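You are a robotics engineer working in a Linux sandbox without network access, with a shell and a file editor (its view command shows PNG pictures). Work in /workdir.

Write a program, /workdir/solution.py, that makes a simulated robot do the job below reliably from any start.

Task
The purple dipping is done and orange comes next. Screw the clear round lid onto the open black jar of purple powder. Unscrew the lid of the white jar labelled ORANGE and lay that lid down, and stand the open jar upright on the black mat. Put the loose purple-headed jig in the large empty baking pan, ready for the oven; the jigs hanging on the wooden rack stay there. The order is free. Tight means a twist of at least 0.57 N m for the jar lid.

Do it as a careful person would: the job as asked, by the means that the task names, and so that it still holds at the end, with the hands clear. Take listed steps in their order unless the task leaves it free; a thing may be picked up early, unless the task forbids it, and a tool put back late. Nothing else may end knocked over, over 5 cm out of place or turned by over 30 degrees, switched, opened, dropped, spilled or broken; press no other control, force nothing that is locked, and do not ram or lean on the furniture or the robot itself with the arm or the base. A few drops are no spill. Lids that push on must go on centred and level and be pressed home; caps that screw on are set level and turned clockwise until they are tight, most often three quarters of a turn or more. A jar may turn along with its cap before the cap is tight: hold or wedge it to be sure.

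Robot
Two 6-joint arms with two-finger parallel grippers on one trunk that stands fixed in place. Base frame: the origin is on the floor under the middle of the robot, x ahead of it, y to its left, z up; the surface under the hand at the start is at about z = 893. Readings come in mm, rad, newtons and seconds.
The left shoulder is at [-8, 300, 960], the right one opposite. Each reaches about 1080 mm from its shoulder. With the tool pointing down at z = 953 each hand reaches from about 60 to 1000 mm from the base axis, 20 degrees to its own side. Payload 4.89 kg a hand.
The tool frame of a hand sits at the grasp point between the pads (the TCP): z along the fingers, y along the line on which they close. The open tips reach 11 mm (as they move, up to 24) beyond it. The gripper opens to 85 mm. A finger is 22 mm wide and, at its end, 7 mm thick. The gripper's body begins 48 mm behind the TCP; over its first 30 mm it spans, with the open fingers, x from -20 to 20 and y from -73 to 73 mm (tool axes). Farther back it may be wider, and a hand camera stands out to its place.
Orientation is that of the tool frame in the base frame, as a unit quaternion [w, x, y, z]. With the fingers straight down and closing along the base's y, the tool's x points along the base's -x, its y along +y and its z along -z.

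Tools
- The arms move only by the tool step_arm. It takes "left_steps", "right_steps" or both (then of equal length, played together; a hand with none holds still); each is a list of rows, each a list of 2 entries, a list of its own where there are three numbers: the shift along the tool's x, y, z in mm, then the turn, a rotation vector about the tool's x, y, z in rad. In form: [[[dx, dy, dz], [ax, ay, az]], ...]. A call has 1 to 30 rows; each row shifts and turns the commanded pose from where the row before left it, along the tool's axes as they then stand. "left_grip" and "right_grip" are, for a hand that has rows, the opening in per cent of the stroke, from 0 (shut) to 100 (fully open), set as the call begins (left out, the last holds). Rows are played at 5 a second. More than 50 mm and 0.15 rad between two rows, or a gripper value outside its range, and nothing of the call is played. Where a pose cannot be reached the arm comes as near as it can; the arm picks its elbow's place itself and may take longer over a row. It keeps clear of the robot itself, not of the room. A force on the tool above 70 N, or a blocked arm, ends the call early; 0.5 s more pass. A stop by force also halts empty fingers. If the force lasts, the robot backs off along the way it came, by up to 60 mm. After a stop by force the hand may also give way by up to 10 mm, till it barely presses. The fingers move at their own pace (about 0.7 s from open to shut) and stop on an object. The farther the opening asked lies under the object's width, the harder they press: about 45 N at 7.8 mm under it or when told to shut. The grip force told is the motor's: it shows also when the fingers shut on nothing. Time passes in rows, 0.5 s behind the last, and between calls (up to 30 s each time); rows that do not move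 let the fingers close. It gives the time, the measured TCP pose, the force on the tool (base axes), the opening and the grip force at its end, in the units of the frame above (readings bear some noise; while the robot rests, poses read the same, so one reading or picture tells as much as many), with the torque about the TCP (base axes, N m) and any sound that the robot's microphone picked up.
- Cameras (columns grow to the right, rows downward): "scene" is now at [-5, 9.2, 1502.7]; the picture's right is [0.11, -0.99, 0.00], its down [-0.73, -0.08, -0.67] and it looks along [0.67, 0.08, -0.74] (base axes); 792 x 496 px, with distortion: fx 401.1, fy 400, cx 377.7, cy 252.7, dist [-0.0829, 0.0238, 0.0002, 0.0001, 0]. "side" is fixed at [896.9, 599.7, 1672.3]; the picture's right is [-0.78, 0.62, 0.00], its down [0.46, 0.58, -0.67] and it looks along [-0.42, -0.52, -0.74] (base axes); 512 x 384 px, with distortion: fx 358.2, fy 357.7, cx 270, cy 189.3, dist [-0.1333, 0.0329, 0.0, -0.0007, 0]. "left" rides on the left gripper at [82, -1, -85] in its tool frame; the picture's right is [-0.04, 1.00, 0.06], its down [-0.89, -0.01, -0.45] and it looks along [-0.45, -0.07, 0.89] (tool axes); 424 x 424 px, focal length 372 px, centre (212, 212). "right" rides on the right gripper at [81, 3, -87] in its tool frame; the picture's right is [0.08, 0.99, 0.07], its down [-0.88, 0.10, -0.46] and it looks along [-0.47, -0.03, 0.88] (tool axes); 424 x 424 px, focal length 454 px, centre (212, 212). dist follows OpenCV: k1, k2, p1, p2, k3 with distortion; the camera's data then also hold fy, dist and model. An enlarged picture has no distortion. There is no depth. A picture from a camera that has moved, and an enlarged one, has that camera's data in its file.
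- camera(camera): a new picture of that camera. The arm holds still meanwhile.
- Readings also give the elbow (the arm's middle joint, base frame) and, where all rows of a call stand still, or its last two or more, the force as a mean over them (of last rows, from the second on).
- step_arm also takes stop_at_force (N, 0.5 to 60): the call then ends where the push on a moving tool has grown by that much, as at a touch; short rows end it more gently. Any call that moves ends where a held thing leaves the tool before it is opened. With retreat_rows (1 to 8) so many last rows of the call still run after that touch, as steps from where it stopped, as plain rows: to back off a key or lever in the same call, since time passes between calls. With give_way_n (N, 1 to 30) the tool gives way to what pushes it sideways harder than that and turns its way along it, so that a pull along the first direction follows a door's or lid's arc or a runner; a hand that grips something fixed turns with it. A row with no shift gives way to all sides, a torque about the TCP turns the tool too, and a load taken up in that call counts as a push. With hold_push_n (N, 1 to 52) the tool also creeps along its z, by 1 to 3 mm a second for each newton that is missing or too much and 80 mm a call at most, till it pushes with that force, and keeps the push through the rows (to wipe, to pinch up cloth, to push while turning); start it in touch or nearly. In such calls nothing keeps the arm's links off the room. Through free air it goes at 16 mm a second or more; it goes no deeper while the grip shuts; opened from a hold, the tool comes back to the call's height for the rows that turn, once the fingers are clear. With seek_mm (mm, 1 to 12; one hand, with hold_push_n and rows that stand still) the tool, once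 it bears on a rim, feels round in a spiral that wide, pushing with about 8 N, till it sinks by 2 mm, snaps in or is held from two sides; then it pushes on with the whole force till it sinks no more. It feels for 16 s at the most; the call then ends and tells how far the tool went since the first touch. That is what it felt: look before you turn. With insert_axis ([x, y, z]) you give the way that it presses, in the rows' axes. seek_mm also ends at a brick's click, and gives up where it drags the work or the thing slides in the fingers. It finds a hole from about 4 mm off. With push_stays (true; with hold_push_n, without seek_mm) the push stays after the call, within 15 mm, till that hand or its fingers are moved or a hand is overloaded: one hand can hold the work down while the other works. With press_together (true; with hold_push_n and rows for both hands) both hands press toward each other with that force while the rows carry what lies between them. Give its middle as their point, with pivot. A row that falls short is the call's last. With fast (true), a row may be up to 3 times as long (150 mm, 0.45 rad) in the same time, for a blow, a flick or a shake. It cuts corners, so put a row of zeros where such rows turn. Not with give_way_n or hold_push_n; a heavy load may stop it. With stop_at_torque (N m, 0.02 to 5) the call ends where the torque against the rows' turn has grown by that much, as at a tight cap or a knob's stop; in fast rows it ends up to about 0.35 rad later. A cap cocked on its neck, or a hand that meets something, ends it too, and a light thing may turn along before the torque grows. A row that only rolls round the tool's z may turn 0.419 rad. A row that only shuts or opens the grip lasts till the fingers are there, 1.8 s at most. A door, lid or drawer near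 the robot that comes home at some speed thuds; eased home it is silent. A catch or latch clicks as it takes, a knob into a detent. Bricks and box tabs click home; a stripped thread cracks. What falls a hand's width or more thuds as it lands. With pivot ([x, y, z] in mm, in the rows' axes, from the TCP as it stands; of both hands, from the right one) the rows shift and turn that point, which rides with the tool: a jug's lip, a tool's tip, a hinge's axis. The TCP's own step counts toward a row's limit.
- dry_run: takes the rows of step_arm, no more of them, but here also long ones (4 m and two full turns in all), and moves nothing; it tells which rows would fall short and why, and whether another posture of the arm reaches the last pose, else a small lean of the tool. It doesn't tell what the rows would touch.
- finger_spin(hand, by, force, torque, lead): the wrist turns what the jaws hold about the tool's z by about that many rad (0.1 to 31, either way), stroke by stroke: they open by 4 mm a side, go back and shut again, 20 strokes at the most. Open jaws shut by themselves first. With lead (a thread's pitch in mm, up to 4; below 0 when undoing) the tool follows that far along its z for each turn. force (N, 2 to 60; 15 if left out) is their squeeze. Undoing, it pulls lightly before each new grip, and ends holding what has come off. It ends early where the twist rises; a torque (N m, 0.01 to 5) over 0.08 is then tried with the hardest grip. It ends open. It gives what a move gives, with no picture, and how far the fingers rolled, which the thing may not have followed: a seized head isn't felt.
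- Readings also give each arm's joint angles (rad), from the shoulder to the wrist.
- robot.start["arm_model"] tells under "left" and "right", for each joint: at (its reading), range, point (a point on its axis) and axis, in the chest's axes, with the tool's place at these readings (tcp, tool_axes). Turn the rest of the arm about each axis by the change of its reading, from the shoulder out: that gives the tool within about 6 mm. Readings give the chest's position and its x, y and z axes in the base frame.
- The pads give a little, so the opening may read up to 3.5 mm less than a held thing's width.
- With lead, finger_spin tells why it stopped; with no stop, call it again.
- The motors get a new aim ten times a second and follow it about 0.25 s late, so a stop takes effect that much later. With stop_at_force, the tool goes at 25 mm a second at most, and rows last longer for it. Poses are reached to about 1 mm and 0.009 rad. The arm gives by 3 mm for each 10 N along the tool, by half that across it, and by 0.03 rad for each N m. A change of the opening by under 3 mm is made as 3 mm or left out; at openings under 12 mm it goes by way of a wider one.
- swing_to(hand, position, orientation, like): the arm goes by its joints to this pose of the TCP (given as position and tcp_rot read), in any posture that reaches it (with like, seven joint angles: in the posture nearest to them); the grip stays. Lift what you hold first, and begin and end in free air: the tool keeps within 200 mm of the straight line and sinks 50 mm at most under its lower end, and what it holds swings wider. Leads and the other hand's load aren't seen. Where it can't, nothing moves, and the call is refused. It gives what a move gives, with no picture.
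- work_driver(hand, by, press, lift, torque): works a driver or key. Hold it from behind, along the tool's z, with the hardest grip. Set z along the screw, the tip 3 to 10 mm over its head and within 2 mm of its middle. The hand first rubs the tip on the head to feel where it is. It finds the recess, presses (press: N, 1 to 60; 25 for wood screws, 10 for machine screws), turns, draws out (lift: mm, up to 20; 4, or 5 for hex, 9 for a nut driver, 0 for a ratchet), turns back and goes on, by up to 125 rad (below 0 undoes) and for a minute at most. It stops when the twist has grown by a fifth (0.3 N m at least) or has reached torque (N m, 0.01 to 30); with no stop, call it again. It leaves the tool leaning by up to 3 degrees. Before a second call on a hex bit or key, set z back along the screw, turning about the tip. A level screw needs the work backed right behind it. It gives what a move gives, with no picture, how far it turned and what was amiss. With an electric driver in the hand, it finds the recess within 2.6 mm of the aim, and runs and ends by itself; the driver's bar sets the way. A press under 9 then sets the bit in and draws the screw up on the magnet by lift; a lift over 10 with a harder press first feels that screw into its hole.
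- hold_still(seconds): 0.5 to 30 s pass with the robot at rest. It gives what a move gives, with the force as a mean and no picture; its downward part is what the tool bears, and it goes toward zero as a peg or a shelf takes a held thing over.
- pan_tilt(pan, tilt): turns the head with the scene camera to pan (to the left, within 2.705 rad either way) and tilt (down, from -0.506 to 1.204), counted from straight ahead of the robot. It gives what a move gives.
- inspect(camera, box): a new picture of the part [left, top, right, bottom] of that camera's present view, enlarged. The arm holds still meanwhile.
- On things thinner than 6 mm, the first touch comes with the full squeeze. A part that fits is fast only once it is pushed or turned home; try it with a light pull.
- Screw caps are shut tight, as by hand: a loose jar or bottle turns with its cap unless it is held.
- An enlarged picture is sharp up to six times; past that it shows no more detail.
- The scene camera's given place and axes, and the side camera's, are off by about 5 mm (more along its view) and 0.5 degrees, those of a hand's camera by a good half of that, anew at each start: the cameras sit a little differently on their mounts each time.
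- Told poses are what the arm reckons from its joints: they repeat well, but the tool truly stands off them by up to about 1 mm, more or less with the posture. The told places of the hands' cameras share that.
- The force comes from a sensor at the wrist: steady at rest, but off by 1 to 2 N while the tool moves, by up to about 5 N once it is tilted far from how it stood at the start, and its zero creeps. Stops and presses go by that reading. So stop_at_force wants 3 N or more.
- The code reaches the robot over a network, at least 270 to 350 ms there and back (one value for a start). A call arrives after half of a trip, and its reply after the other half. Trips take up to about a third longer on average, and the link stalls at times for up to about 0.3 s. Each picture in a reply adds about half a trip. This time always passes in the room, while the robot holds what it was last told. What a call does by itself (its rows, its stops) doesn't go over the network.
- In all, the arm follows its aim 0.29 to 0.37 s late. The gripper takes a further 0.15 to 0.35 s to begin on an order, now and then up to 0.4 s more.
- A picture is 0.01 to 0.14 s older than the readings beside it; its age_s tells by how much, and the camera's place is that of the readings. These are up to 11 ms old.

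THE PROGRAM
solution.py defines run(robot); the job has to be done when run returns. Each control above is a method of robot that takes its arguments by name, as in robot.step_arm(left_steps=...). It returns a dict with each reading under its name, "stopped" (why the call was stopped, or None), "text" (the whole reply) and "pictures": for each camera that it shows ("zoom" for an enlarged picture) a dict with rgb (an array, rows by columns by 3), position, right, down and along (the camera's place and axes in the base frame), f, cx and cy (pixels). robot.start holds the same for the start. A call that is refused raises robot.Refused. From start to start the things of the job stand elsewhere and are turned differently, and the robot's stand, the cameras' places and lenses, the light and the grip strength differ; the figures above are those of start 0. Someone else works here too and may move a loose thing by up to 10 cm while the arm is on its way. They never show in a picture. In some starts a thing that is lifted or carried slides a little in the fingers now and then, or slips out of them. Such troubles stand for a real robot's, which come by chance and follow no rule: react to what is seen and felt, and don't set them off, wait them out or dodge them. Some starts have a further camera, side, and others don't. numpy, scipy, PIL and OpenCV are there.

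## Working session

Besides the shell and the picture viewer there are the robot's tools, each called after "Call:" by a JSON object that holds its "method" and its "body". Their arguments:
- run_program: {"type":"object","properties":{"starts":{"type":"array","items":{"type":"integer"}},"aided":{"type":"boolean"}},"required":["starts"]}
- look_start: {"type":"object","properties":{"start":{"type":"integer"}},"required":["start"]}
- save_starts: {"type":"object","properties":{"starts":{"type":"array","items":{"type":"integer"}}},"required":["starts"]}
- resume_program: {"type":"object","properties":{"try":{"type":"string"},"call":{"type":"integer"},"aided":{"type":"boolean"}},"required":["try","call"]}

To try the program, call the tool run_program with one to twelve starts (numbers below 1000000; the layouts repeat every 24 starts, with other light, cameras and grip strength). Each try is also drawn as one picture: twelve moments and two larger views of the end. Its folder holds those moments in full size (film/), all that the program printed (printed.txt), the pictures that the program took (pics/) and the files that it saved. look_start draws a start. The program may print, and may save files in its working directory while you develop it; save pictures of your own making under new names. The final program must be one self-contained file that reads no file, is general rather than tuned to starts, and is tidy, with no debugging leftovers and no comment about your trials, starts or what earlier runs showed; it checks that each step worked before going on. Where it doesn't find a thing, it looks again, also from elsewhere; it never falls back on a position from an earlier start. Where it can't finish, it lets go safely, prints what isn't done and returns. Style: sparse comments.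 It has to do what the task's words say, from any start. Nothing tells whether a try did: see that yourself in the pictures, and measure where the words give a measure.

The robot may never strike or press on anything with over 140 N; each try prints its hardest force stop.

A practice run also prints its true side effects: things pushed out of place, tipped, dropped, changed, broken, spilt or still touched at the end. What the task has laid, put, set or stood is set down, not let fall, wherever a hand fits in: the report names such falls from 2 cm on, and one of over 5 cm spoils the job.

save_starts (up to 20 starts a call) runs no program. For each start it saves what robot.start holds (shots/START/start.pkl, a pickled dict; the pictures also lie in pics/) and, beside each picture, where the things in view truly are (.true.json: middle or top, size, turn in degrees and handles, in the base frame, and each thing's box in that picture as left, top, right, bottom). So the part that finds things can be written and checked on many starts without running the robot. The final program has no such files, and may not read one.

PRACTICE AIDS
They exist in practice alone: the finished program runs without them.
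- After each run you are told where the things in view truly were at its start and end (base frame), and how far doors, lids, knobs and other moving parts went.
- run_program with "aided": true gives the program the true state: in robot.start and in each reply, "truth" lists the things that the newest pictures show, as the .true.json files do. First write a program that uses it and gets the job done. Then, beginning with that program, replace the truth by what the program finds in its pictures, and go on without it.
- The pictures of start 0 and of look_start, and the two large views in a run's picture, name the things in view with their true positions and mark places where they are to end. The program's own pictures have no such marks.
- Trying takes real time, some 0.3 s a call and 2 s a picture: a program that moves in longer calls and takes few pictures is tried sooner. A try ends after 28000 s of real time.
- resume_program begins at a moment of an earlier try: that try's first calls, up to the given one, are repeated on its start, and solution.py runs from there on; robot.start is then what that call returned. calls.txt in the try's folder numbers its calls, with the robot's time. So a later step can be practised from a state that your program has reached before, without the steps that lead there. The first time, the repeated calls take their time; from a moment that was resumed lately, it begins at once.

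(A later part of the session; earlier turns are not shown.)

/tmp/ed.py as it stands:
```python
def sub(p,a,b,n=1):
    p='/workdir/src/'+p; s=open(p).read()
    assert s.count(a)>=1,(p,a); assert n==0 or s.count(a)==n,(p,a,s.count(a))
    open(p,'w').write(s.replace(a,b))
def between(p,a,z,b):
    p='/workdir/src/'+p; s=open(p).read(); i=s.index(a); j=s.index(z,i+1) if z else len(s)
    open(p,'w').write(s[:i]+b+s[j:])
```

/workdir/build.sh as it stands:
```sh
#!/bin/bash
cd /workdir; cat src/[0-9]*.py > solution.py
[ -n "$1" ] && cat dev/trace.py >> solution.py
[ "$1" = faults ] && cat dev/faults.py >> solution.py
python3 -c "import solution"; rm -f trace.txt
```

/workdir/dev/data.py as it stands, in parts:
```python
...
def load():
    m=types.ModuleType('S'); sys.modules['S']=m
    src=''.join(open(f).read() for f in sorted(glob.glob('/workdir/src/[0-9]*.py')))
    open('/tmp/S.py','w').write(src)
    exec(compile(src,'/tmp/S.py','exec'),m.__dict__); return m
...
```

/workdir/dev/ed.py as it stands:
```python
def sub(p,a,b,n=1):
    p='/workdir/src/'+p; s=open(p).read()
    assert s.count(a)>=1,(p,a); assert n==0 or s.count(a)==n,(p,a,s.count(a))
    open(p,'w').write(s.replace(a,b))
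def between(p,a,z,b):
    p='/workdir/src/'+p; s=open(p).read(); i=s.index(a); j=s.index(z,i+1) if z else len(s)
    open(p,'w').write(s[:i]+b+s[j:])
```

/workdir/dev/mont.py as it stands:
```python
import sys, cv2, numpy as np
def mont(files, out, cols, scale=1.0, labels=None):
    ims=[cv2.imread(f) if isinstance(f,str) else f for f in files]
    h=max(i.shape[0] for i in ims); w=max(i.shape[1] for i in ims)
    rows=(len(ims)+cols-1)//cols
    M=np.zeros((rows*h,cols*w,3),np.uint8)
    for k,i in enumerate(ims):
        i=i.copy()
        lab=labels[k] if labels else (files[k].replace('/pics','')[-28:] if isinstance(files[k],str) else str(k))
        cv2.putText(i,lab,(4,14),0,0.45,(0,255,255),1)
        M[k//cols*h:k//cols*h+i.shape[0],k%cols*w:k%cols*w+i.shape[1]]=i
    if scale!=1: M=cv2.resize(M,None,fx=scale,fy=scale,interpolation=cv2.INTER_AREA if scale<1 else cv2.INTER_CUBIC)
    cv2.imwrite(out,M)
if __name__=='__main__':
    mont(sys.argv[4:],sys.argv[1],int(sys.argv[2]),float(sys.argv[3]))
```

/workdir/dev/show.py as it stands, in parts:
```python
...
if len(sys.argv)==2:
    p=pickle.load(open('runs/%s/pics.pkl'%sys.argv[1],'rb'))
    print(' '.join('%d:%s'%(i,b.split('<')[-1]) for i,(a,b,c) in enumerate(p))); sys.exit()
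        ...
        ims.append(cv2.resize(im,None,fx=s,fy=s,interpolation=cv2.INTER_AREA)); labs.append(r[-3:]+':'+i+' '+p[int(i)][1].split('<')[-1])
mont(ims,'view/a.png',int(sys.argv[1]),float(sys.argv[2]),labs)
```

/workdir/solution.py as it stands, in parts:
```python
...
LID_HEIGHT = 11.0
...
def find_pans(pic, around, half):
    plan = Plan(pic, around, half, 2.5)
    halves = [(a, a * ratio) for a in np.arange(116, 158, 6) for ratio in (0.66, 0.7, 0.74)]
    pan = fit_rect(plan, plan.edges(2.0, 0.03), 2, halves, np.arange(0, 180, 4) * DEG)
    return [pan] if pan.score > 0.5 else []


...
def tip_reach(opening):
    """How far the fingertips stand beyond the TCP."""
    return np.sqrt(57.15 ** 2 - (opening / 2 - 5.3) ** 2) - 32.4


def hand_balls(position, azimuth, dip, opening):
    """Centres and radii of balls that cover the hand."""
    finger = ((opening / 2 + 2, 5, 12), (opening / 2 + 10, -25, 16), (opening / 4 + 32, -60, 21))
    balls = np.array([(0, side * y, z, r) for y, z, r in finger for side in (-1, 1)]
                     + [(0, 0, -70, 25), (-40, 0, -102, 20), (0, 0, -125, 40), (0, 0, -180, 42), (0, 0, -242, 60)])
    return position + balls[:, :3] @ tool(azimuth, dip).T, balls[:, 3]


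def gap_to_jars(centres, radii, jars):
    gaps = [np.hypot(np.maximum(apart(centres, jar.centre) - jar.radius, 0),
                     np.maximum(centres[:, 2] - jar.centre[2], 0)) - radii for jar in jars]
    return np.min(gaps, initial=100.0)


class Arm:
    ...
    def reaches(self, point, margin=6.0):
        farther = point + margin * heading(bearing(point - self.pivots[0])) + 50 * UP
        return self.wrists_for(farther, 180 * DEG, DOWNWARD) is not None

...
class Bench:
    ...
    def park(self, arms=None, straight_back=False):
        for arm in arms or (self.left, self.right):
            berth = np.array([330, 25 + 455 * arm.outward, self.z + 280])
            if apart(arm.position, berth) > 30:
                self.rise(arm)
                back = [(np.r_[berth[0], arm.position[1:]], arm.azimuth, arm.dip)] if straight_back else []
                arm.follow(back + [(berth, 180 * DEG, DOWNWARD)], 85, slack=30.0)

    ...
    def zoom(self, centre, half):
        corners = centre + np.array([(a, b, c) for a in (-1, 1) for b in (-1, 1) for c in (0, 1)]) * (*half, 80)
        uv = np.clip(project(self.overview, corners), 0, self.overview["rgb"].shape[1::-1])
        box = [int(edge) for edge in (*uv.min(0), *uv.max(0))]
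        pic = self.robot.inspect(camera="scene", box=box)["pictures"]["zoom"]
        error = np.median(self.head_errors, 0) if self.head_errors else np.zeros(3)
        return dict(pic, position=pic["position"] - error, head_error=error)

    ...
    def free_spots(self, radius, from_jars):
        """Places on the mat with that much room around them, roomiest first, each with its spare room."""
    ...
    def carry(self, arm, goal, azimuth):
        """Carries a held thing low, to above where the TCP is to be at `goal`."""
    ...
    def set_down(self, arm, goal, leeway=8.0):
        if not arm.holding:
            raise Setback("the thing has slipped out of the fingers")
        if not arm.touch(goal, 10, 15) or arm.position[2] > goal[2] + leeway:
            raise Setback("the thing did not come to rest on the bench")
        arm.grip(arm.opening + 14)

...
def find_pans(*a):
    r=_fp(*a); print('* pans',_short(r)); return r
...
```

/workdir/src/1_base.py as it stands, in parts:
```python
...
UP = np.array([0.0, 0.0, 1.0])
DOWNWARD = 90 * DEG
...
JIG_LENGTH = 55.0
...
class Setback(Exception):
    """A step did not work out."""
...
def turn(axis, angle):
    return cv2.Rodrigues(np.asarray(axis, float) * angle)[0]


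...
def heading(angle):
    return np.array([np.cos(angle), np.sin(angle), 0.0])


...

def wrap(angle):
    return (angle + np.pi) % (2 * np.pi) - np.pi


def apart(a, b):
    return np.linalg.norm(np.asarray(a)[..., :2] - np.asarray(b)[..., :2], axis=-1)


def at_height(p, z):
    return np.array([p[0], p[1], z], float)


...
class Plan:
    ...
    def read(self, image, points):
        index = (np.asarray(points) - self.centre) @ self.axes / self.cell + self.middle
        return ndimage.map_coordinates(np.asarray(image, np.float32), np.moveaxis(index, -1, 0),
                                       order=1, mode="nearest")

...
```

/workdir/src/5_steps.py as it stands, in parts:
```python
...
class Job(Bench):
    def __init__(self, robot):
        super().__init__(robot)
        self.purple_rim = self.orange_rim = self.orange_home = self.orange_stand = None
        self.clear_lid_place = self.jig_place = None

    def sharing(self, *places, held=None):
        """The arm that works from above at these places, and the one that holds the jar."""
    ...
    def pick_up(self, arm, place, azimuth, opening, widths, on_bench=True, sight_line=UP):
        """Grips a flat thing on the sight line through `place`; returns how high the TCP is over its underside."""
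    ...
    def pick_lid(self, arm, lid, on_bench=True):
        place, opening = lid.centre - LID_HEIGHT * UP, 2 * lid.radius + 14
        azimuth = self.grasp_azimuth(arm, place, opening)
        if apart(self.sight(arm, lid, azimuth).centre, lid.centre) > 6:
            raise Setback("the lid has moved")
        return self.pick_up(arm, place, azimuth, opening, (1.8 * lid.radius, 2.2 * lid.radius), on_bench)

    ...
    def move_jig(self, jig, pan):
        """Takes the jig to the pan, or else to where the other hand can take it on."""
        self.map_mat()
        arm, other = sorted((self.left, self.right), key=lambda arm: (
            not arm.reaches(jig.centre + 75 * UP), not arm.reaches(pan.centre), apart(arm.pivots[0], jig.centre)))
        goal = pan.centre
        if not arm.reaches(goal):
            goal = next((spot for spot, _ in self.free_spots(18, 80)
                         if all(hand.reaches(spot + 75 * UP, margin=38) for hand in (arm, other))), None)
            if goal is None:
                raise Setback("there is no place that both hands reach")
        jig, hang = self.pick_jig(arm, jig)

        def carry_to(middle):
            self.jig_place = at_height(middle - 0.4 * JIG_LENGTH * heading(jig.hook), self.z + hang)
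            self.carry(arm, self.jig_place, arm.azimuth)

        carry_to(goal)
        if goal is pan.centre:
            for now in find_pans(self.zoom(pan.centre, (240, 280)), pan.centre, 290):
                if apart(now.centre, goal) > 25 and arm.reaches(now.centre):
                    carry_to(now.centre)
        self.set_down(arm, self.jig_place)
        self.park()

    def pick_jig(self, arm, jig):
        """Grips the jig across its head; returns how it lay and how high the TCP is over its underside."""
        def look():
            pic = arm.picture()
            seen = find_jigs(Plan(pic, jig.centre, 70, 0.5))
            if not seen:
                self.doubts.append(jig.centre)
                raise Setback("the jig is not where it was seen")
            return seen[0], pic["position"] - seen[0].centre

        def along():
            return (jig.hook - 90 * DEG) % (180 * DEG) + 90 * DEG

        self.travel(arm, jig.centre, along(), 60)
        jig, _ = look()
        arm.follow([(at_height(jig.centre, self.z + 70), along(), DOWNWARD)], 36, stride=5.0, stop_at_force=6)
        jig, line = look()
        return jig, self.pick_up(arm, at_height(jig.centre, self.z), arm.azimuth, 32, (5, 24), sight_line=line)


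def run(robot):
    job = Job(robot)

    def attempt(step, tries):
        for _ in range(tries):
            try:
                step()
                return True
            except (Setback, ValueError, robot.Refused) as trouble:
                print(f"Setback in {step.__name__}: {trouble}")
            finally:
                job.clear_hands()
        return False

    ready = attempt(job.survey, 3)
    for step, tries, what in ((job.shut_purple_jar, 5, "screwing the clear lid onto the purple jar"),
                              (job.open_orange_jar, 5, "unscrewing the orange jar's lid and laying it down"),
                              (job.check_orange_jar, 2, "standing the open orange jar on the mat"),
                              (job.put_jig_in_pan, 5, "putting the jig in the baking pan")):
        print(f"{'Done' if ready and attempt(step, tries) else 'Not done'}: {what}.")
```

```bash
cd /workdir && grep -n "^\* \(measure\|feel\|pick_up\|sight\)\|take<pick_up\|Setback" runs/021_start48013/trace.txt | head -24 | cut -c1-130; grep "touch<seat_lid.*STOP" runs/021_start48013/trace.txt | awk '{printf "%s %s %s | ", $4,$5,$6}'; echo; for d in runs/01[689]_* runs/021_*; do echo -n "$(grep -c 'touch<seat_lid.*STOP' $d/trace.txt) "; done
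```

```text
13:* sight Disc[565. 61.5 901.2] r29.6 s0.98 
15:* sight Disc[571.8 58.6 901.2] r29.6 s1.00 
17:* sight Disc[565.2 61.4 901.2] r29.6 s1.00 
19:* sight Disc[572. 58.4 901.2] r29.5 s1.00 
20:* measure Disc[568.6 59.9 901.2] r29.6 s0.00 
22:* sight Disc[608.6 -55.7 956.2] r25.8 s0.83 
24:* sight Disc[609.5 -56. 956.2] r25.9 s0.99 
26:* sight Disc[608.6 -56.4 956.2] r25.8 s0.98 
28:* sight Disc[608.5 -55.6 956.2] r25.7 s0.89 
30:* sight Disc[609.9 -56.1 956.2] r26.0 s1.00 
31:* measure Disc[609.2 -55.9 956.2] r25.8 s0.00 
36:* feel Disc[609.2 -55.9 954.2] r25.8 s0.00 
39:* sight Disc[568.3 59.9 901.2] r29.6 s1.00 
44: 119.5 r grip<take<pick_up [569.1 59.6 911. ] az 230 gap 59.6/48 F [0.3 0. -0.2] Tz -0.02 
45:* pick_up 20.80 
107:* sight Disc[568.8 60.2 901.2] r29.6 s1.00 
108:Setback in shut_purple_jar: the lid did not go over the neck
113:* sight Disc[568.8 60.3 901.2] r29.6 s1.00 
115:* sight Disc[568.8 60.2 901.2] r29.6 s1.00 
116:* measure Disc[568.8 60.2 901.2] r29.6 s0.00 
118:* sight Disc[608.9 -55.1 956.2] r25.9 s0.92 
120:* sight Disc[610.1 -55.8 956.2] r26.0 s0.99 
121:* measure Disc[609.5 -55.5 956.2] r25.9 s0.00 
126:* feel Disc[609.5 -55.5 954. ] r25.9 s0.00 
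[609.6 -56.3 974.8] | [608.8 -55.3 974.9] | [609. -56.4 974.6] | [610.2 -56.1 974.7] | [608.9 -54.9 974.3] | [609.9 -55.5 974.7] | [608.3 -56.1 974.5] | [609.7 -56.9 975. | [609.4 -55.2 974.5] | [608.5 -56.3 974.6] | [609.6 -57.3 974.6] | [607.6 -55.6 974.6] | [609.1 -57. 974.8] | [609.7 -55. 974.7] | [610.9 -54.6 974.8] | [608. -57.1 974.8] | [608.1 -55.4 974.4] | [611.2 -54.9 974.6] | [609. -53.9 974.6] | [610.7 -57.2 974.5] | [608. -54.3 974.7] | [611.1 -56.3 974.7] | [610.4 -53.8 974.7] | [606.9 -56.8 974.8] | [609.5 -57.2 974.9] | [609.8 -54.7 974.7] | [609.9 -55.6 974.8] | [608.5 -55.8 969.4] | 
1 1 1 1 3 1 1 2 1 1 1 1 1 1 1 1 1 1 1 1 1 1 1 28 1 
```

```bash
cd /workdir && python3 - <<'E'
import sys; sys.path.insert(0,'dev')
from ed import *
f='5_steps.py'
between('1_base.py','def wrap(','def apart(','')
between(f,'        goal = pan.centre\n','    def pick_jig(','''        jig, hang = self.pick_jig(arm, jig)
        to_head = -0.4 * JIG_LENGTH * heading(jig.hook)

        def carry_to(middle):
            self.jig_place = at_height(middle + to_head, self.z + hang)
            self.carry(arm, self.jig_place, arm.azimuth)

        if arm.reaches(pan.centre):
            carry_to(pan.centre)
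            for now in find_pans(self.zoom(pan.centre, (240, 280)), pan.centre, 290):
                if apart(now.centre, pan.centre) > 25 and arm.reaches(now.centre):
                    carry_to(now.centre)
        else:
            carry_to(self.relay_spot(to_head, arm.azimuth))
        self.set_down(arm, self.jig_place)
        self.park()

    def relay_spot(self, to_head, azimuth):
        """A place that both hands reach, with room for the jig and for fingers around its head."""
        def spare(spot):
            room = self.mat_plan.read(self.room, [spot + to_head, spot, spot - to_head]) - (25, 10, 12)
            hand = hand_balls(spot + to_head + tip_reach(36) * UP, azimuth, DOWNWARD, 36)
            return min(*room, gap_to_jars(*hand, self.jars.values()))

        spots = sorted((spot for spot, _ in islice(self.free_spots(14, 80), 60)), key=spare, reverse=True)
        for spot in spots:
            if all(arm.reaches(spot + to_head + 75 * UP, margin=20) for arm in (self.left, self.right)):
                return spot
        raise Setback("there is no place that both hands reach")

''')
sub(f,'''        return jig, self.pick_up(arm, at_height(jig.centre, self.z), arm.azimuth, 32, (5, 24), sight_line=line)
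''','''        # After a miss the grip is shifted, in case a finger came down on a neighbour.
        shift = turn(UP, jig.hook)[:, :2] @ ((0, 0), (7, 0), (0, 6), (0, -6), (-6, 0))[self.jig_misses % 5]
        self.jig_misses += 1
        hang = self.pick_up(arm, at_height(jig.centre + shift, self.z), arm.azimuth, 32, (5, 24), sight_line=line)
        self.jig_misses = 0
        return jig, hang
''')
sub(f,'''        self.clear_lid_place = self.jig_place = None
''','''        self.clear_lid_place = self.jig_place = None
        self.jig_misses = 0
''')
sub(f,'(job.put_jig_in_pan, 5,','(job.put_jig_in_pan, 7,')
sub(f,'(job.shut_purple_jar, 5,','(job.shut_purple_jar, 6,')
sub(f,'(job.open_orange_jar, 5,','(job.open_orange_jar, 6,')
E
./build.sh; awk 'length>120{print FILENAME": "FNR}' solution.py; ./build.sh dev
```

```text
(no output)
```

Call:
{"method": "run_program", "body": {"starts": [48013,3026,301,310,319,356]}}

```text
start 48013: the program ran to its end; ended at 553 s after 242 calls; force stops 0; side effects: none; picture: runs/022_start48013/film.png
truly, at the start (base frame, mm): powder paint jar middle [609.0, -56.0, 922.0], turned 45.0 degrees; powder paint jar middle [719.0, -268.0, 920.0], turned 176.0 degrees; black bench mat top [677.0, 14.0, 891.0], turned -174.0 degrees; freshly painted jig middle [789.0, -197.0, 893.0], turned -173.0 degrees; baking pan middle [572.0, 394.0, 896.0], turned 99.0 degrees; tweezers leg middle [602.0, -175.0, 896.0], turned to -0.0 degrees (shut 0.0, open 4.0); long tweezers middle [610.0, -166.0, 895.0], turned 10.0 degrees; jar lid middle [569.0, 60.0, 896.0], turned -174.0 degrees; jar lid middle [719.0, -268.0, 949.0], turned 176.0 degrees; spare masking pin middle [638.0, -148.0, 892.0], turned -90.0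 degrees; spare masking pin middle [624.0, -112.0, 892.0], turned -87.0 degrees; ball jig middle [668.0, 39.0, 894.0], turned -130.0 degrees; ball jig middle [699.0, 45.0, 894.0], turned -168.0 degrees; foam-lined jig box lid middle [753.0, 70.0, 913.0], turned to -0.0 degrees (shut 0.0, open 150.0); bench mat middle [677.0, 12.0, 889.0], turned -173.0 degrees; hard foam pad middle [753.0, 75.0, 900.0], turned -173.0 degrees
truly, at the end (base frame, mm): powder paint jar middle [610.0, -56.0, 922.0], turned 45.0 degrees; powder paint jar middle [629.0, 142.0, 922.0], turned 175.0 degrees; black bench mat top [677.0, 14.0, 891.0], turned -174.0 degrees; freshly painted jig middle [562.0, 365.0, 896.0], turned -178.0 degrees; baking pan middle [572.0, 394.0, 896.0], turned 99.0 degrees; fan switch middle [427.0, 665.0, 798.0], turned to -0.0 degrees (shut 0.0, open 50.0); locking forceps middle [590.0, 646.0, 890.0], turned -126.0 degrees; forceps handle middle [616.0, 646.0, 890.0], turned to -0.0 degrees (shut 0.0, open 30.0)
truly, parts that move: tweezers leg turns from 0 (shut) to 4 (open) degrees: -0 at the start, -0 to -0 on the way, -0 at the end; foam-lined jig box lid turns from 0 (shut) to 150 (open) degrees: -0 at the start, -0 to -0 on the way, -0 at the end; flat parts box lid turns from 0 (shut) to 150 (open) degrees: -0 at the start, -0 to -0 on the way, -0 at the end; fan switch turns from 0 (shut) to 50 (open) degrees: -0 at the start, -0 to -0 on the way, -0 at the end; left oven door turns from 0 (shut) to 105 (open) degrees: 0 at the start, 0 to 0 on the way, 0 at the end; forceps handle turns from 0 (shut) to 30 (open) degrees: -0 at the start, -0 to -0 on the way, -0 at the end
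The purple jar is shut with 0.90 N m.

start 3026: the program ran to its end; ended at 534 s after 236 calls; force stops 0; side effects: none; picture: runs/022_start3026/film.png
truly, at the start (base frame, mm): powder paint jar middle [579.0, -95.0, 986.0], turned 154.0 degrees; powder paint jar middle [685.0, -306.0, 983.0], turned 175.0 degrees; black bench mat top [716.0, -21.0, 952.0], turned 179.0 degrees; freshly painted jig middle [798.0, -263.0, 954.0], turned 179.0 degrees; baking pan middle [608.0, 405.0, 958.0], turned 74.0 degrees; jar lid middle [685.0, -306.0, 1015.0], turned 175.0 degrees; tweezers leg middle [621.0, -159.0, 957.0], turned to -0.0 degrees (shut 0.0, open 4.0); long tweezers middle [633.0, -156.0, 957.0], turned -25.0 degrees; spare masking pin middle [652.0, -187.0, 953.0], turned -98.0 degrees; spare masking pin middle [642.0, -147.0, 953.0], turned -95.0 degrees; jar lid middle [607.0, 43.0, 958.0], turned 179.0 degrees; spare masking pin middle [624.0, -38.0, 953.0], turned -74.0 degrees
truly, at the end (base frame, mm): powder paint jar middle [579.0, -95.0, 986.0], turned 153.0 degrees; powder paint jar middle [639.0, 27.0, 986.0], turned 175.0 degrees; black bench mat top [716.0, -21.0, 952.0], turned 179.0 degrees; freshly painted jig middle [604.0, 398.0, 958.0], turned 177.0 degrees; baking pan middle [608.0, 405.0, 958.0], turned 74.0 degrees
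truly, parts that move: tweezers leg turns from 0 (shut) to 4 (open) degrees: -0 at the start, -0 to -0 on the way, -0 at the end; forceps handle turns from 0 (shut) to 30 (open) degrees: -0 at the start, -0 to -0 on the way, -0 at the end; foam-lined jig box lid turns from 0 (shut) to 150 (open) degrees: -0 at the start, -0 to -0 on the way, -0 at the end; flat parts box lid turns from 0 (shut) to 150 (open) degrees: -0 at the start, -0 to -0 on the way, -0 at the end; left oven door turns from 0 (shut) to 105 (open) degrees: 0 at the start, 0 to 0 on the way, 0 at the end
The purple jar is shut with 0.93 N m.

start 301: the program ran to its end; ended at 494 s after 209 calls; force stops 0; side effects: none; picture: runs/022_start301/film.png
truly, at the start (base frame, mm): powder paint jar middle [609.0, -56.0, 922.0], turned 45.0 degrees; powder paint jar middle [719.0, -268.0, 920.0], turned 176.0 degrees; black bench mat top [677.0, 13.0, 891.0], turned -174.0 degrees; freshly painted jig middle [789.0, -197.0, 893.0], turned -173.0 degrees; baking pan middle [572.0, 394.0, 896.0], turned 99.0 degrees; jar lid middle [719.0, -268.0, 949.0], turned 176.0 degrees; jig with eyes middle [780.0, -524.0, 1231.0], turned 157.0 degrees; left oven door middle [852.0, -423.0, 1059.0], turned to 0.0 degrees (shut 0.0, open 105.0); jar lid middle [569.0, 60.0, 896.0], turned -174.0 degrees; tweezers leg middle [602.0, -175.0, 896.0], turned to -0.0 degrees (shut 0.0, open 4.0); long tweezers middle [610.0, -166.0, 895.0], turned 10.0 degrees; jig with eyes middle [737.0, -628.0, 1231.0], turned 157.0 degrees; spare masking pin middle [594.0, -14.0, 892.0], turned -66.0 degrees; wooden jig rack middle [720.0, -656.0, 1136.0], turned -113.0 degrees; jig with eyes middle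 [716.0, -677.0, 1231.0], turned 157.0 degrees; ball jig middle [668.0, 39.0, 894.0], turned -130.0 degrees
truly, at the end (base frame, mm): powder paint jar middle [610.0, -57.0, 922.0], turned 44.0 degrees; powder paint jar middle [613.0, 129.0, 922.0], turned 175.0 degrees; black bench mat top [677.0, 13.0, 891.0], turned -174.0 degrees; freshly painted jig middle [551.0, 364.0, 896.0], turned -173.0 degrees; baking pan middle [572.0, 394.0, 896.0], turned 99.0 degrees; fan switch middle [427.0, 665.0, 798.0], turned to -0.0 degrees (shut 0.0, open 50.0); locking forceps middle [590.0, 646.0, 890.0], turned -126.0 degrees; forceps handle middle [617.0, 646.0, 890.0], turned to -0.0 degrees (shut 0.0, open 30.0)
truly, parts that move: left oven door turns from 0 (shut) to 105 (open) degrees: 0 at the start, 0 to 0 on the way, 0 at the end; tweezers leg turns from 0 (shut) to 4 (open) degrees: -0 at the start, -0 to -0 on the way, -0 at the end; flat parts box lid turns from 0 (shut) to 150 (open) degrees: -0 at the start, -0 to -0 on the way, -0 at the end; fan switch turns from 0 (shut) to 50 (open) degrees: -0 at the start, -0 to -0 on the way, -0 at the end; forceps handle turns from 0 (shut) to 30 (open) degrees: -0 at the start, -0 to -0 on the way, -0 at the end; foam-lined jig box lid turns from 0 (shut) to 150 (open) degrees: -0 at the start, -0 to -0 on the way, -0 at the end
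The purple jar is shut with 0.83 N m.

start 310: the program ran to its end; ended at 520 s after 213 calls; force stops 0; side effects: none; picture: runs/022_start310/film.png
truly, at the start (base frame, mm): powder paint jar middle [630.0, -51.0, 887.0], turned -135.0 degrees; powder paint jar middle [683.0, -250.0, 885.0], turned -179.0 degrees; black bench mat top [685.0, 19.0, 857.0], turned -178.0 degrees; freshly painted jig middle [779.0, -190.0, 859.0], turned -177.0 degrees; baking pan middle [635.0, 383.0, 862.0], turned 88.0 degrees; jig with eyes middle [748.0, -505.0, 1187.0], turned 153.0 degrees; jar lid middle [683.0, -250.0, 913.0], turned -179.0 degrees; left oven door middle [824.0, -412.0, 1020.0], turned to 0.0 degrees (shut 0.0, open 105.0); jig with eyes middle [700.0, -602.0, 1187.0], turned 153.0 degrees; tweezers leg middle [601.0, -157.0, 861.0], turned to -0.0 degrees (shut 0.0, open 4.0); long tweezers middle [609.0, -149.0, 861.0], turned 6.0 degrees; wooden jig rack middle [681.0, -627.0, 1094.0], turned -117.0 degrees; jig with eyes middle [677.0, -647.0, 1187.0], turned 153.0 degrees; powder paint jar middle [966.0, -418.0, 1204.0], turned -166.0 degrees; flat parts box lid middle [774.0, -111.0, 872.0], turned to -0.0 degrees (shut 0.0, open 150.0); right oven door middle [832.0, -608.0, 1020.0], turned to 0.0 degrees (shut 0.0, open 105.0)
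truly, at the end (base frame, mm): powder paint jar middle [629.0, -51.0, 887.0], turned -136.0 degrees; powder paint jar middle [642.0, 149.0, 887.0], turned -179.0 degrees; black bench mat top [685.0, 19.0, 857.0], turned -178.0 degrees; freshly painted jig middle [632.0, 382.0, 862.0], turned 176.0 degrees; baking pan middle [635.0, 383.0, 862.0], turned 88.0 degrees; forceps handle middle [604.0, 544.0, 856.0], turned to -0.0 degrees (shut 0.0, open 30.0); locking forceps middle [588.0, 564.0, 856.0], turned -177.0 degrees; jig with eyes middle [700.0, -602.0, 1187.0], turned 153.0 degrees; jig with eyes middle [677.0, -647.0, 1187.0], turned 153.0 degrees; wooden jig rack middle [681.0, -627.0, 1094.0], turned -117.0 degrees; jig with eyes middle [748.0, -505.0, 1187.0], turned 153.0 degrees; fire extinguisher middle [479.0, -822.0, 1093.0], turned -178.0 degrees; fan switch middle [488.0, 662.0, 767.0], turned to -0.0 degrees (shut 0.0, open 50.0)
truly, parts that move: left oven door turns from 0 (shut) to 105 (open) degrees: 0 at the start, 0 to 0 on the way, 0 at the end; tweezers leg turns from 0 (shut) to 4 (open) degrees: -0 at the start, -0 to -0 on the way, -0 at the end; flat parts box lid turns from 0 (shut) to 150 (open) degrees: -0 at the start, -0 to -0 on the way, -0 at the end; right oven door turns from 0 (shut) to 105 (open) degrees: 0 at the start, 0 to 0 on the way, 0 at the end; forceps handle turns from 0 (shut) to 30 (open) degrees: -0 at the start, -0 to -0 on the way, -0 at the end; fan switch turns from 0 (shut) to 50 (open) degrees: -0 at the start, -0 to -0 on the way, -0 at the end; foam-lined jig box lid turns from 0 (shut) to 150 (open) degrees: -0 at the start, -0 to -0 on the way, -0 at the end
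The purple jar is shut with 1.10 N m.

start 319: the program ran to its end; ended at 514 s after 219 calls; force stops 0; side effects: none; picture: runs/022_start319/film.png
truly, at the start (base frame, mm): powder paint jar middle [551.0, -56.0, 874.0], turned -169.0 degrees; powder paint jar middle [671.0, -267.0, 871.0], turned -176.0 degrees; black bench mat top [658.0, 7.0, 843.0], turned -178.0 degrees; freshly painted jig middle [753.0, -203.0, 845.0], turned -177.0 degrees; baking pan middle [551.0, 407.0, 848.0], turned 150.0 degrees; jar lid middle [671.0, -267.0, 900.0], turned -176.0 degrees; jar lid middle [556.0, 59.0, 848.0], turned -178.0 degrees; tweezers leg middle [574.0, -169.0, 847.0], turned to -0.0 degrees (shut 0.0, open 4.0); long tweezers middle [582.0, -162.0, 847.0], turned 6.0 degrees; spare masking pin middle [610.0, -147.0, 844.0], turned -94.0 degrees; left oven door middle [799.0, -425.0, 1004.0], turned to 0.0 degrees (shut 0.0, open 105.0); spare masking pin middle [599.0, -111.0, 844.0], turned -91.0 degrees; ball jig middle [651.0, 32.0, 846.0], turned -134.0 degrees; ball jig middle [681.0, 36.0, 846.0], turned -172.0 degrees; foam-lined jig box lid middle [735.0, 57.0, 864.0], turned to -0.0 degrees (shut 0.0, open 150.0); bench mat middle [658.0, 6.0, 842.0], turned -177.0 degrees
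truly, at the end (base frame, mm): powder paint jar middle [551.0, -56.0, 874.0], turned -170.0 degrees; powder paint jar middle [620.0, 135.0, 874.0], turned -176.0 degrees; black bench mat top [659.0, 8.0, 843.0], turned -178.0 degrees; freshly painted jig middle [550.0, 415.0, 848.0], turned 176.0 degrees; baking pan middle [552.0, 407.0, 848.0], turned 150.0 degrees; forceps handle middle [587.0, 518.0, 842.0], turned to -0.0 degrees (shut 0.0, open 30.0); locking forceps middle [584.0, 543.0, 842.0], turned 149.0 degrees; jig with eyes middle [674.0, -616.0, 1167.0], turned 154.0 degrees; jig with eyes middle [651.0, -662.0, 1167.0], turned 154.0 degrees; extinguisher strap middle [471.0, -801.0, 1082.0], turned to 0.0 degrees (shut 0.0, open 110.0); jig with eyes middle [723.0, -518.0, 1167.0], turned 154.0 degrees; wooden jig rack middle [656.0, -641.0, 1077.0], turned -116.0 degrees; fan switch middle [459.0, 652.0, 755.0], turned to -0.0 degrees (shut 0.0, open 50.0); fire extinguisher middle [453.0, -837.0, 1075.0], turned -178.0 degrees
truly, parts that move: tweezers leg turns from 0 (shut) to 4 (open) degrees: -0 at the start, -0 to -0 on the way, -0 at the end; left oven door turns from 0 (shut) to 105 (open) degrees: 0 at the start, 0 to 0 on the way, 0 at the end; foam-lined jig box lid turns from 0 (shut) to 150 (open) degrees: -0 at the start, -0 to -0 on the way, -0 at the end; forceps handle turns from 0 (shut) to 30 (open) degrees: -0 at the start, -0 to -0 on the way, -0 at the end; fan switch turns from 0 (shut) to 50 (open) degrees: -0 at the start, -0 to -0 on the way, -0 at the end; flat parts box lid turns from 0 (shut) to 150 (open) degrees: -0 at the start, -0 to -0 on the way, -0 at the end; extinguisher strap turns from 0 (shut) to 110 (open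) degrees: 0 at the start, 0 to 0 on the way, 0 at the end
The purple jar is shut with 0.99 N m.

start 356: the program ran to its end; ended at 583 s after 246 calls; force stops 0; side effects: none; picture: runs/022_start356/film.png
truly, at the start (base frame, mm): powder paint jar middle [519.0, -113.0, 1060.0], turned 138.0 degrees; powder paint jar middle [642.0, -353.0, 1057.0], turned -170.0 degrees; black bench mat top [661.0, -26.0, 1025.0], turned 178.0 degrees; freshly painted jig middle [744.0, -281.0, 1027.0], turned 178.0 degrees; baking pan middle [612.0, 488.0, 1031.0], turned 174.0 degrees; jar lid middle [548.0, 42.0, 1030.0], turned 178.0 degrees; spare masking pin middle [564.0, -43.0, 1026.0], turned -74.0 degrees; tweezers leg middle [559.0, -241.0, 1030.0], turned to -0.0 degrees (shut 0.0, open 4.0); long tweezers middle [572.0, -237.0, 1030.0], turned -24.0 degrees; ball jig middle [655.0, 3.0, 1028.0], turned -138.0 degrees; spare masking pin middle [582.0, -157.0, 1026.0], turned -95.0 degrees; spare masking pin middle [592.0, -200.0, 1026.0], turned -98.0 degrees; bench mat middle [661.0, -28.0, 1023.0], turned 179.0 degrees; ball jig middle [690.0, 5.0, 1028.0], turned -176.0 degrees; jar lid middle [642.0, -353.0, 1090.0], turned -170.0 degrees; foam-lined jig box lid middle [754.0, 25.0, 1050.0], turned to -0.0 degrees (shut 0.0, open 150.0)
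truly, at the end (base frame, mm): powder paint jar middle [520.0, -115.0, 1060.0], turned 139.0 degrees; powder paint jar middle [574.0, 20.0, 1060.0], turned -171.0 degrees; black bench mat top [660.0, -26.0, 1025.0], turned 178.0 degrees; freshly painted jig middle [608.0, 477.0, 1031.0], turned 174.0 degrees; baking pan middle [612.0, 488.0, 1031.0], turned 174.0 degrees; tweezers leg middle [559.0, -241.0, 1030.0], turned to -0.0 degrees (shut 0.0, open 4.0); long tweezers middle [572.0, -237.0, 1030.0], turned -24.0 degrees; jar lid middle [520.0, -115.0, 1093.0], turned -92.0 degrees; jig with eyes middle [691.0, -639.0, 1418.0], turned 149.0 degrees; jig with eyes middle [627.0, -747.0, 1418.0], turned 149.0 degrees; wooden jig rack middle [604.0, -775.0, 1307.0], turned -121.0 degrees
truly, parts that move: tweezers leg turns from 0 (shut) to 4 (open) degrees: -0 at the start, -0 to -0 on the way, -0 at the end; foam-lined jig box lid turns from 0 (shut) to 150 (open) degrees: -0 at the start, -0 to -0 on the way, -0 at the end; flat parts box lid turns from 0 (shut) to 150 (open) degrees: -0 at the start, -0 to -0 on the way, -0 at the end; left oven door turns from 0 (shut) to 105 (open) degrees: 0 at the start, 0 to 0 on the way, 0 at the end; forceps handle turns from 0 (shut) to 30 (open) degrees: -0 at the start, -0 to -0 on the way, -0 at the end
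Setback in shut_purple_jar: stopped in row 3 (right hand): the held thing left the tool; the commanded pose is now the measured one
The purple jar is shut with 0.96 N m.
```

```bash
cd /workdir; grep -B6 -A4 "^Setback" runs/022_start356/trace.txt | cut -c1-150; ls runs | tail -3; grep -c "relay_spot" src/5_steps.py; for d in runs/022_*; do echo -n "$(grep -c 'travel<pick_jig' $d/trace.txt) "; done
```

```text
* sight Disc[547.3 42.2 1035.6] r34.5 s1.00 
 113.1 r pick_up<pick_lid<shut_purple_jar [547.7 42.5 1072.4] az 180 gap 85.1/0 F [0.1 0.3 0.9] Tz -0.01 
 115.2 r touch<pick_up<pick_lid [547. 42.5 1043.9] az 180 gap 85.1/0 F [0.9 0.3 0.9] Tz -0.02 
 117.8 r touch<pick_up<pick_lid [547. 42.4 1037.7] az 180 gap 81.2/3 F [-0.2 0.3 4.2] Tz -0.01 STOP
 119.1 r pick_up<pick_lid<shut_purple_jar [547.1 42.7 1040.9] az 180 gap 80.9/0 F [-0.1 0.8 0.2] Tz -0.01 STOP
 >> stopped in row 3 (right hand): the held thing left the tool; the commanded pose is now the measured one
Setback in shut_purple_jar: stopped in row 3 (right hand): the held thing left the tool; the commanded pose is now the measured one
 120.7 r rise<park<let_go [547.1 42.4 1148.9] az 180 gap 80.9/0 F [0. 0.8 -0.3] Tz -0.03 
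 124.3 r park<let_go<clear_hands [330.6 -429.1 1306.4] az 180 gap 85.1/0 F [-0.1 0.3 0.4] Tz -0.01 
* locate clear lid Disc[547.4 42.3 1035.6] r33.2 s0.98 pic 
* locate purple jar Disc[525.3 -113.7 1090.6] r30.0 s0.93 pic 
022_start319
022_start356
022_start48013
2
2 3 2 3 2 2 
```

```bash
cd /workdir && cat runs/01[3-9]_*/trace.txt runs/02[12]_*/trace.txt | grep "touch<pick_up<pick_lid\|touch<pick_up<shut" | sed 's/.*gap \([0-9.]*\)\/\([0-9-]*\).*Tz [-0-9.]* *\(STOP\)\?/\1 \2 \3/' | awk '$3!="STOP"{p=$1} $3=="STOP"{k=int(p/2)*2; n[k]++; d=p-$1; if(d>m[k])m[k]=d} END{for(k in n) print "opening",k,"n",n[k],"max give",m[k]+0}' | sort; grep "carry<\|take<pick_up\|purple jig\|baking pan Rect" runs/022_start3026/trace.txt runs/022_start310/trace.txt | grep -v "take<pick" | cut -c14-125 | grep -v "lay_lid\|orange"
```

```text
opening 70 n 5 max give 0
opening 72 n 15 max give 0
opening 74 n 11 max give 0
opening 78 n 20 max give 0
opening 80 n 25 max give 0
opening 82 n 4 max give 0
opening 84 n 5 max give 3.9
t3026/trace.txt:* locate baking pan Rect[600.5 394.8 963.3] [260.7 181.8] 74 s0.76 pic 
t3026/trace.txt:* locate purple jig Jig[805.4 -280.8 955.3] 144 s0.51 pic 
t3026/trace.txt: 466.2 r carry<carry_to<move_jig [719.3 -67.2 1010.3] az 136 gap 18.0/88 F [0.2 0. 0.4] Tz 0.01 
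t3026/trace.txt:* locate baking pan Rect[600.4 394.8 963.3] [260.7 181.9] 74 s0.77 pic 
t3026/trace.txt:* locate purple jig Jig[718. -67.4 955.3] 143 s0.49 pic 
t3026/trace.txt: 511.3 l carry<carry_to<move_jig [615.6 379.3 1009.4] az 135 gap 17.5/89 F [0.9 1.1 0.1] Tz 0.01
t3026/trace.txt:* locate baking pan Rect[600.5 394.8 963.3] [260.6 181.7] 74 s0.77 pic 
t3026/trace.txt:* locate purple jig Jig[620.6 376.8 955.3] 144 s0.49 pic 
t310/trace.txt:* locate baking pan Rect[628.3 377.7 868. ] [253.5 175.9] 88 s0.76 pic 
t310/trace.txt:* locate purple jig Jig[790.3 -207.2 860. ] 146 s0.41 pic 
t310/trace.txt: 448.0 r carry<carry_to<move_jig [760. -25.9 916.7] az 141 gap 16.0/60 F [-0.2 0.1 -0.3] Tz -0.01
t310/trace.txt:* locate baking pan Rect[628.2 377.7 868. ] [252.8 175.8] 88 s0.77 pic 
t310/trace.txt:* locate purple jig Jig[760.2 -25.3 860. ] 145 s0.44 pic 
t310/trace.txt: 496.4 l carry<carry_to<move_jig [642.5 362.6 916.5] az 137 gap 16.0/61 F [0.3 -0.2 -0.4] Tz -0.0
t310/trace.txt:* locate baking pan Rect[628.1 377.8 868. ] [252.9 175.7] 88 s0.76 pic 
t310/trace.txt:* locate purple jig Jig[649.3 369.8 860. ] 140 s0.42 pic 
```

```bash
cd /workdir && python3 - <<'E'
import sys; sys.path.insert(0,'dev')
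from ed import *
sub('5_steps.py',"lid.centre - LID_HEIGHT * UP, 2 * lid.radius + 14","lid.centre - LID_HEIGHT * UP, min(2 * lid.radius + 14, 81)")
import pickle, glob, numpy as np
from mont import mont
ims=[];labs=[]
for d in sorted(glob.glob('runs/022_*')):
    js=[x for x in pickle.load(open(d+'/pics.pkl','rb')) if 'pick_jig' in x[1]]
    if len(js)>2: ims.append(np.ascontiguousarray(js[2][2]['rgb'][...,::-1])); labs.append(d[-10:])
mont(ims,'view/a.png',6,0.55,labs)
E
./build.sh; awk 'length>120{print FILENAME": "FNR}' solution.py; grep -c "trace\|pickle\|INJECT" solution.py
```

```text
0
```

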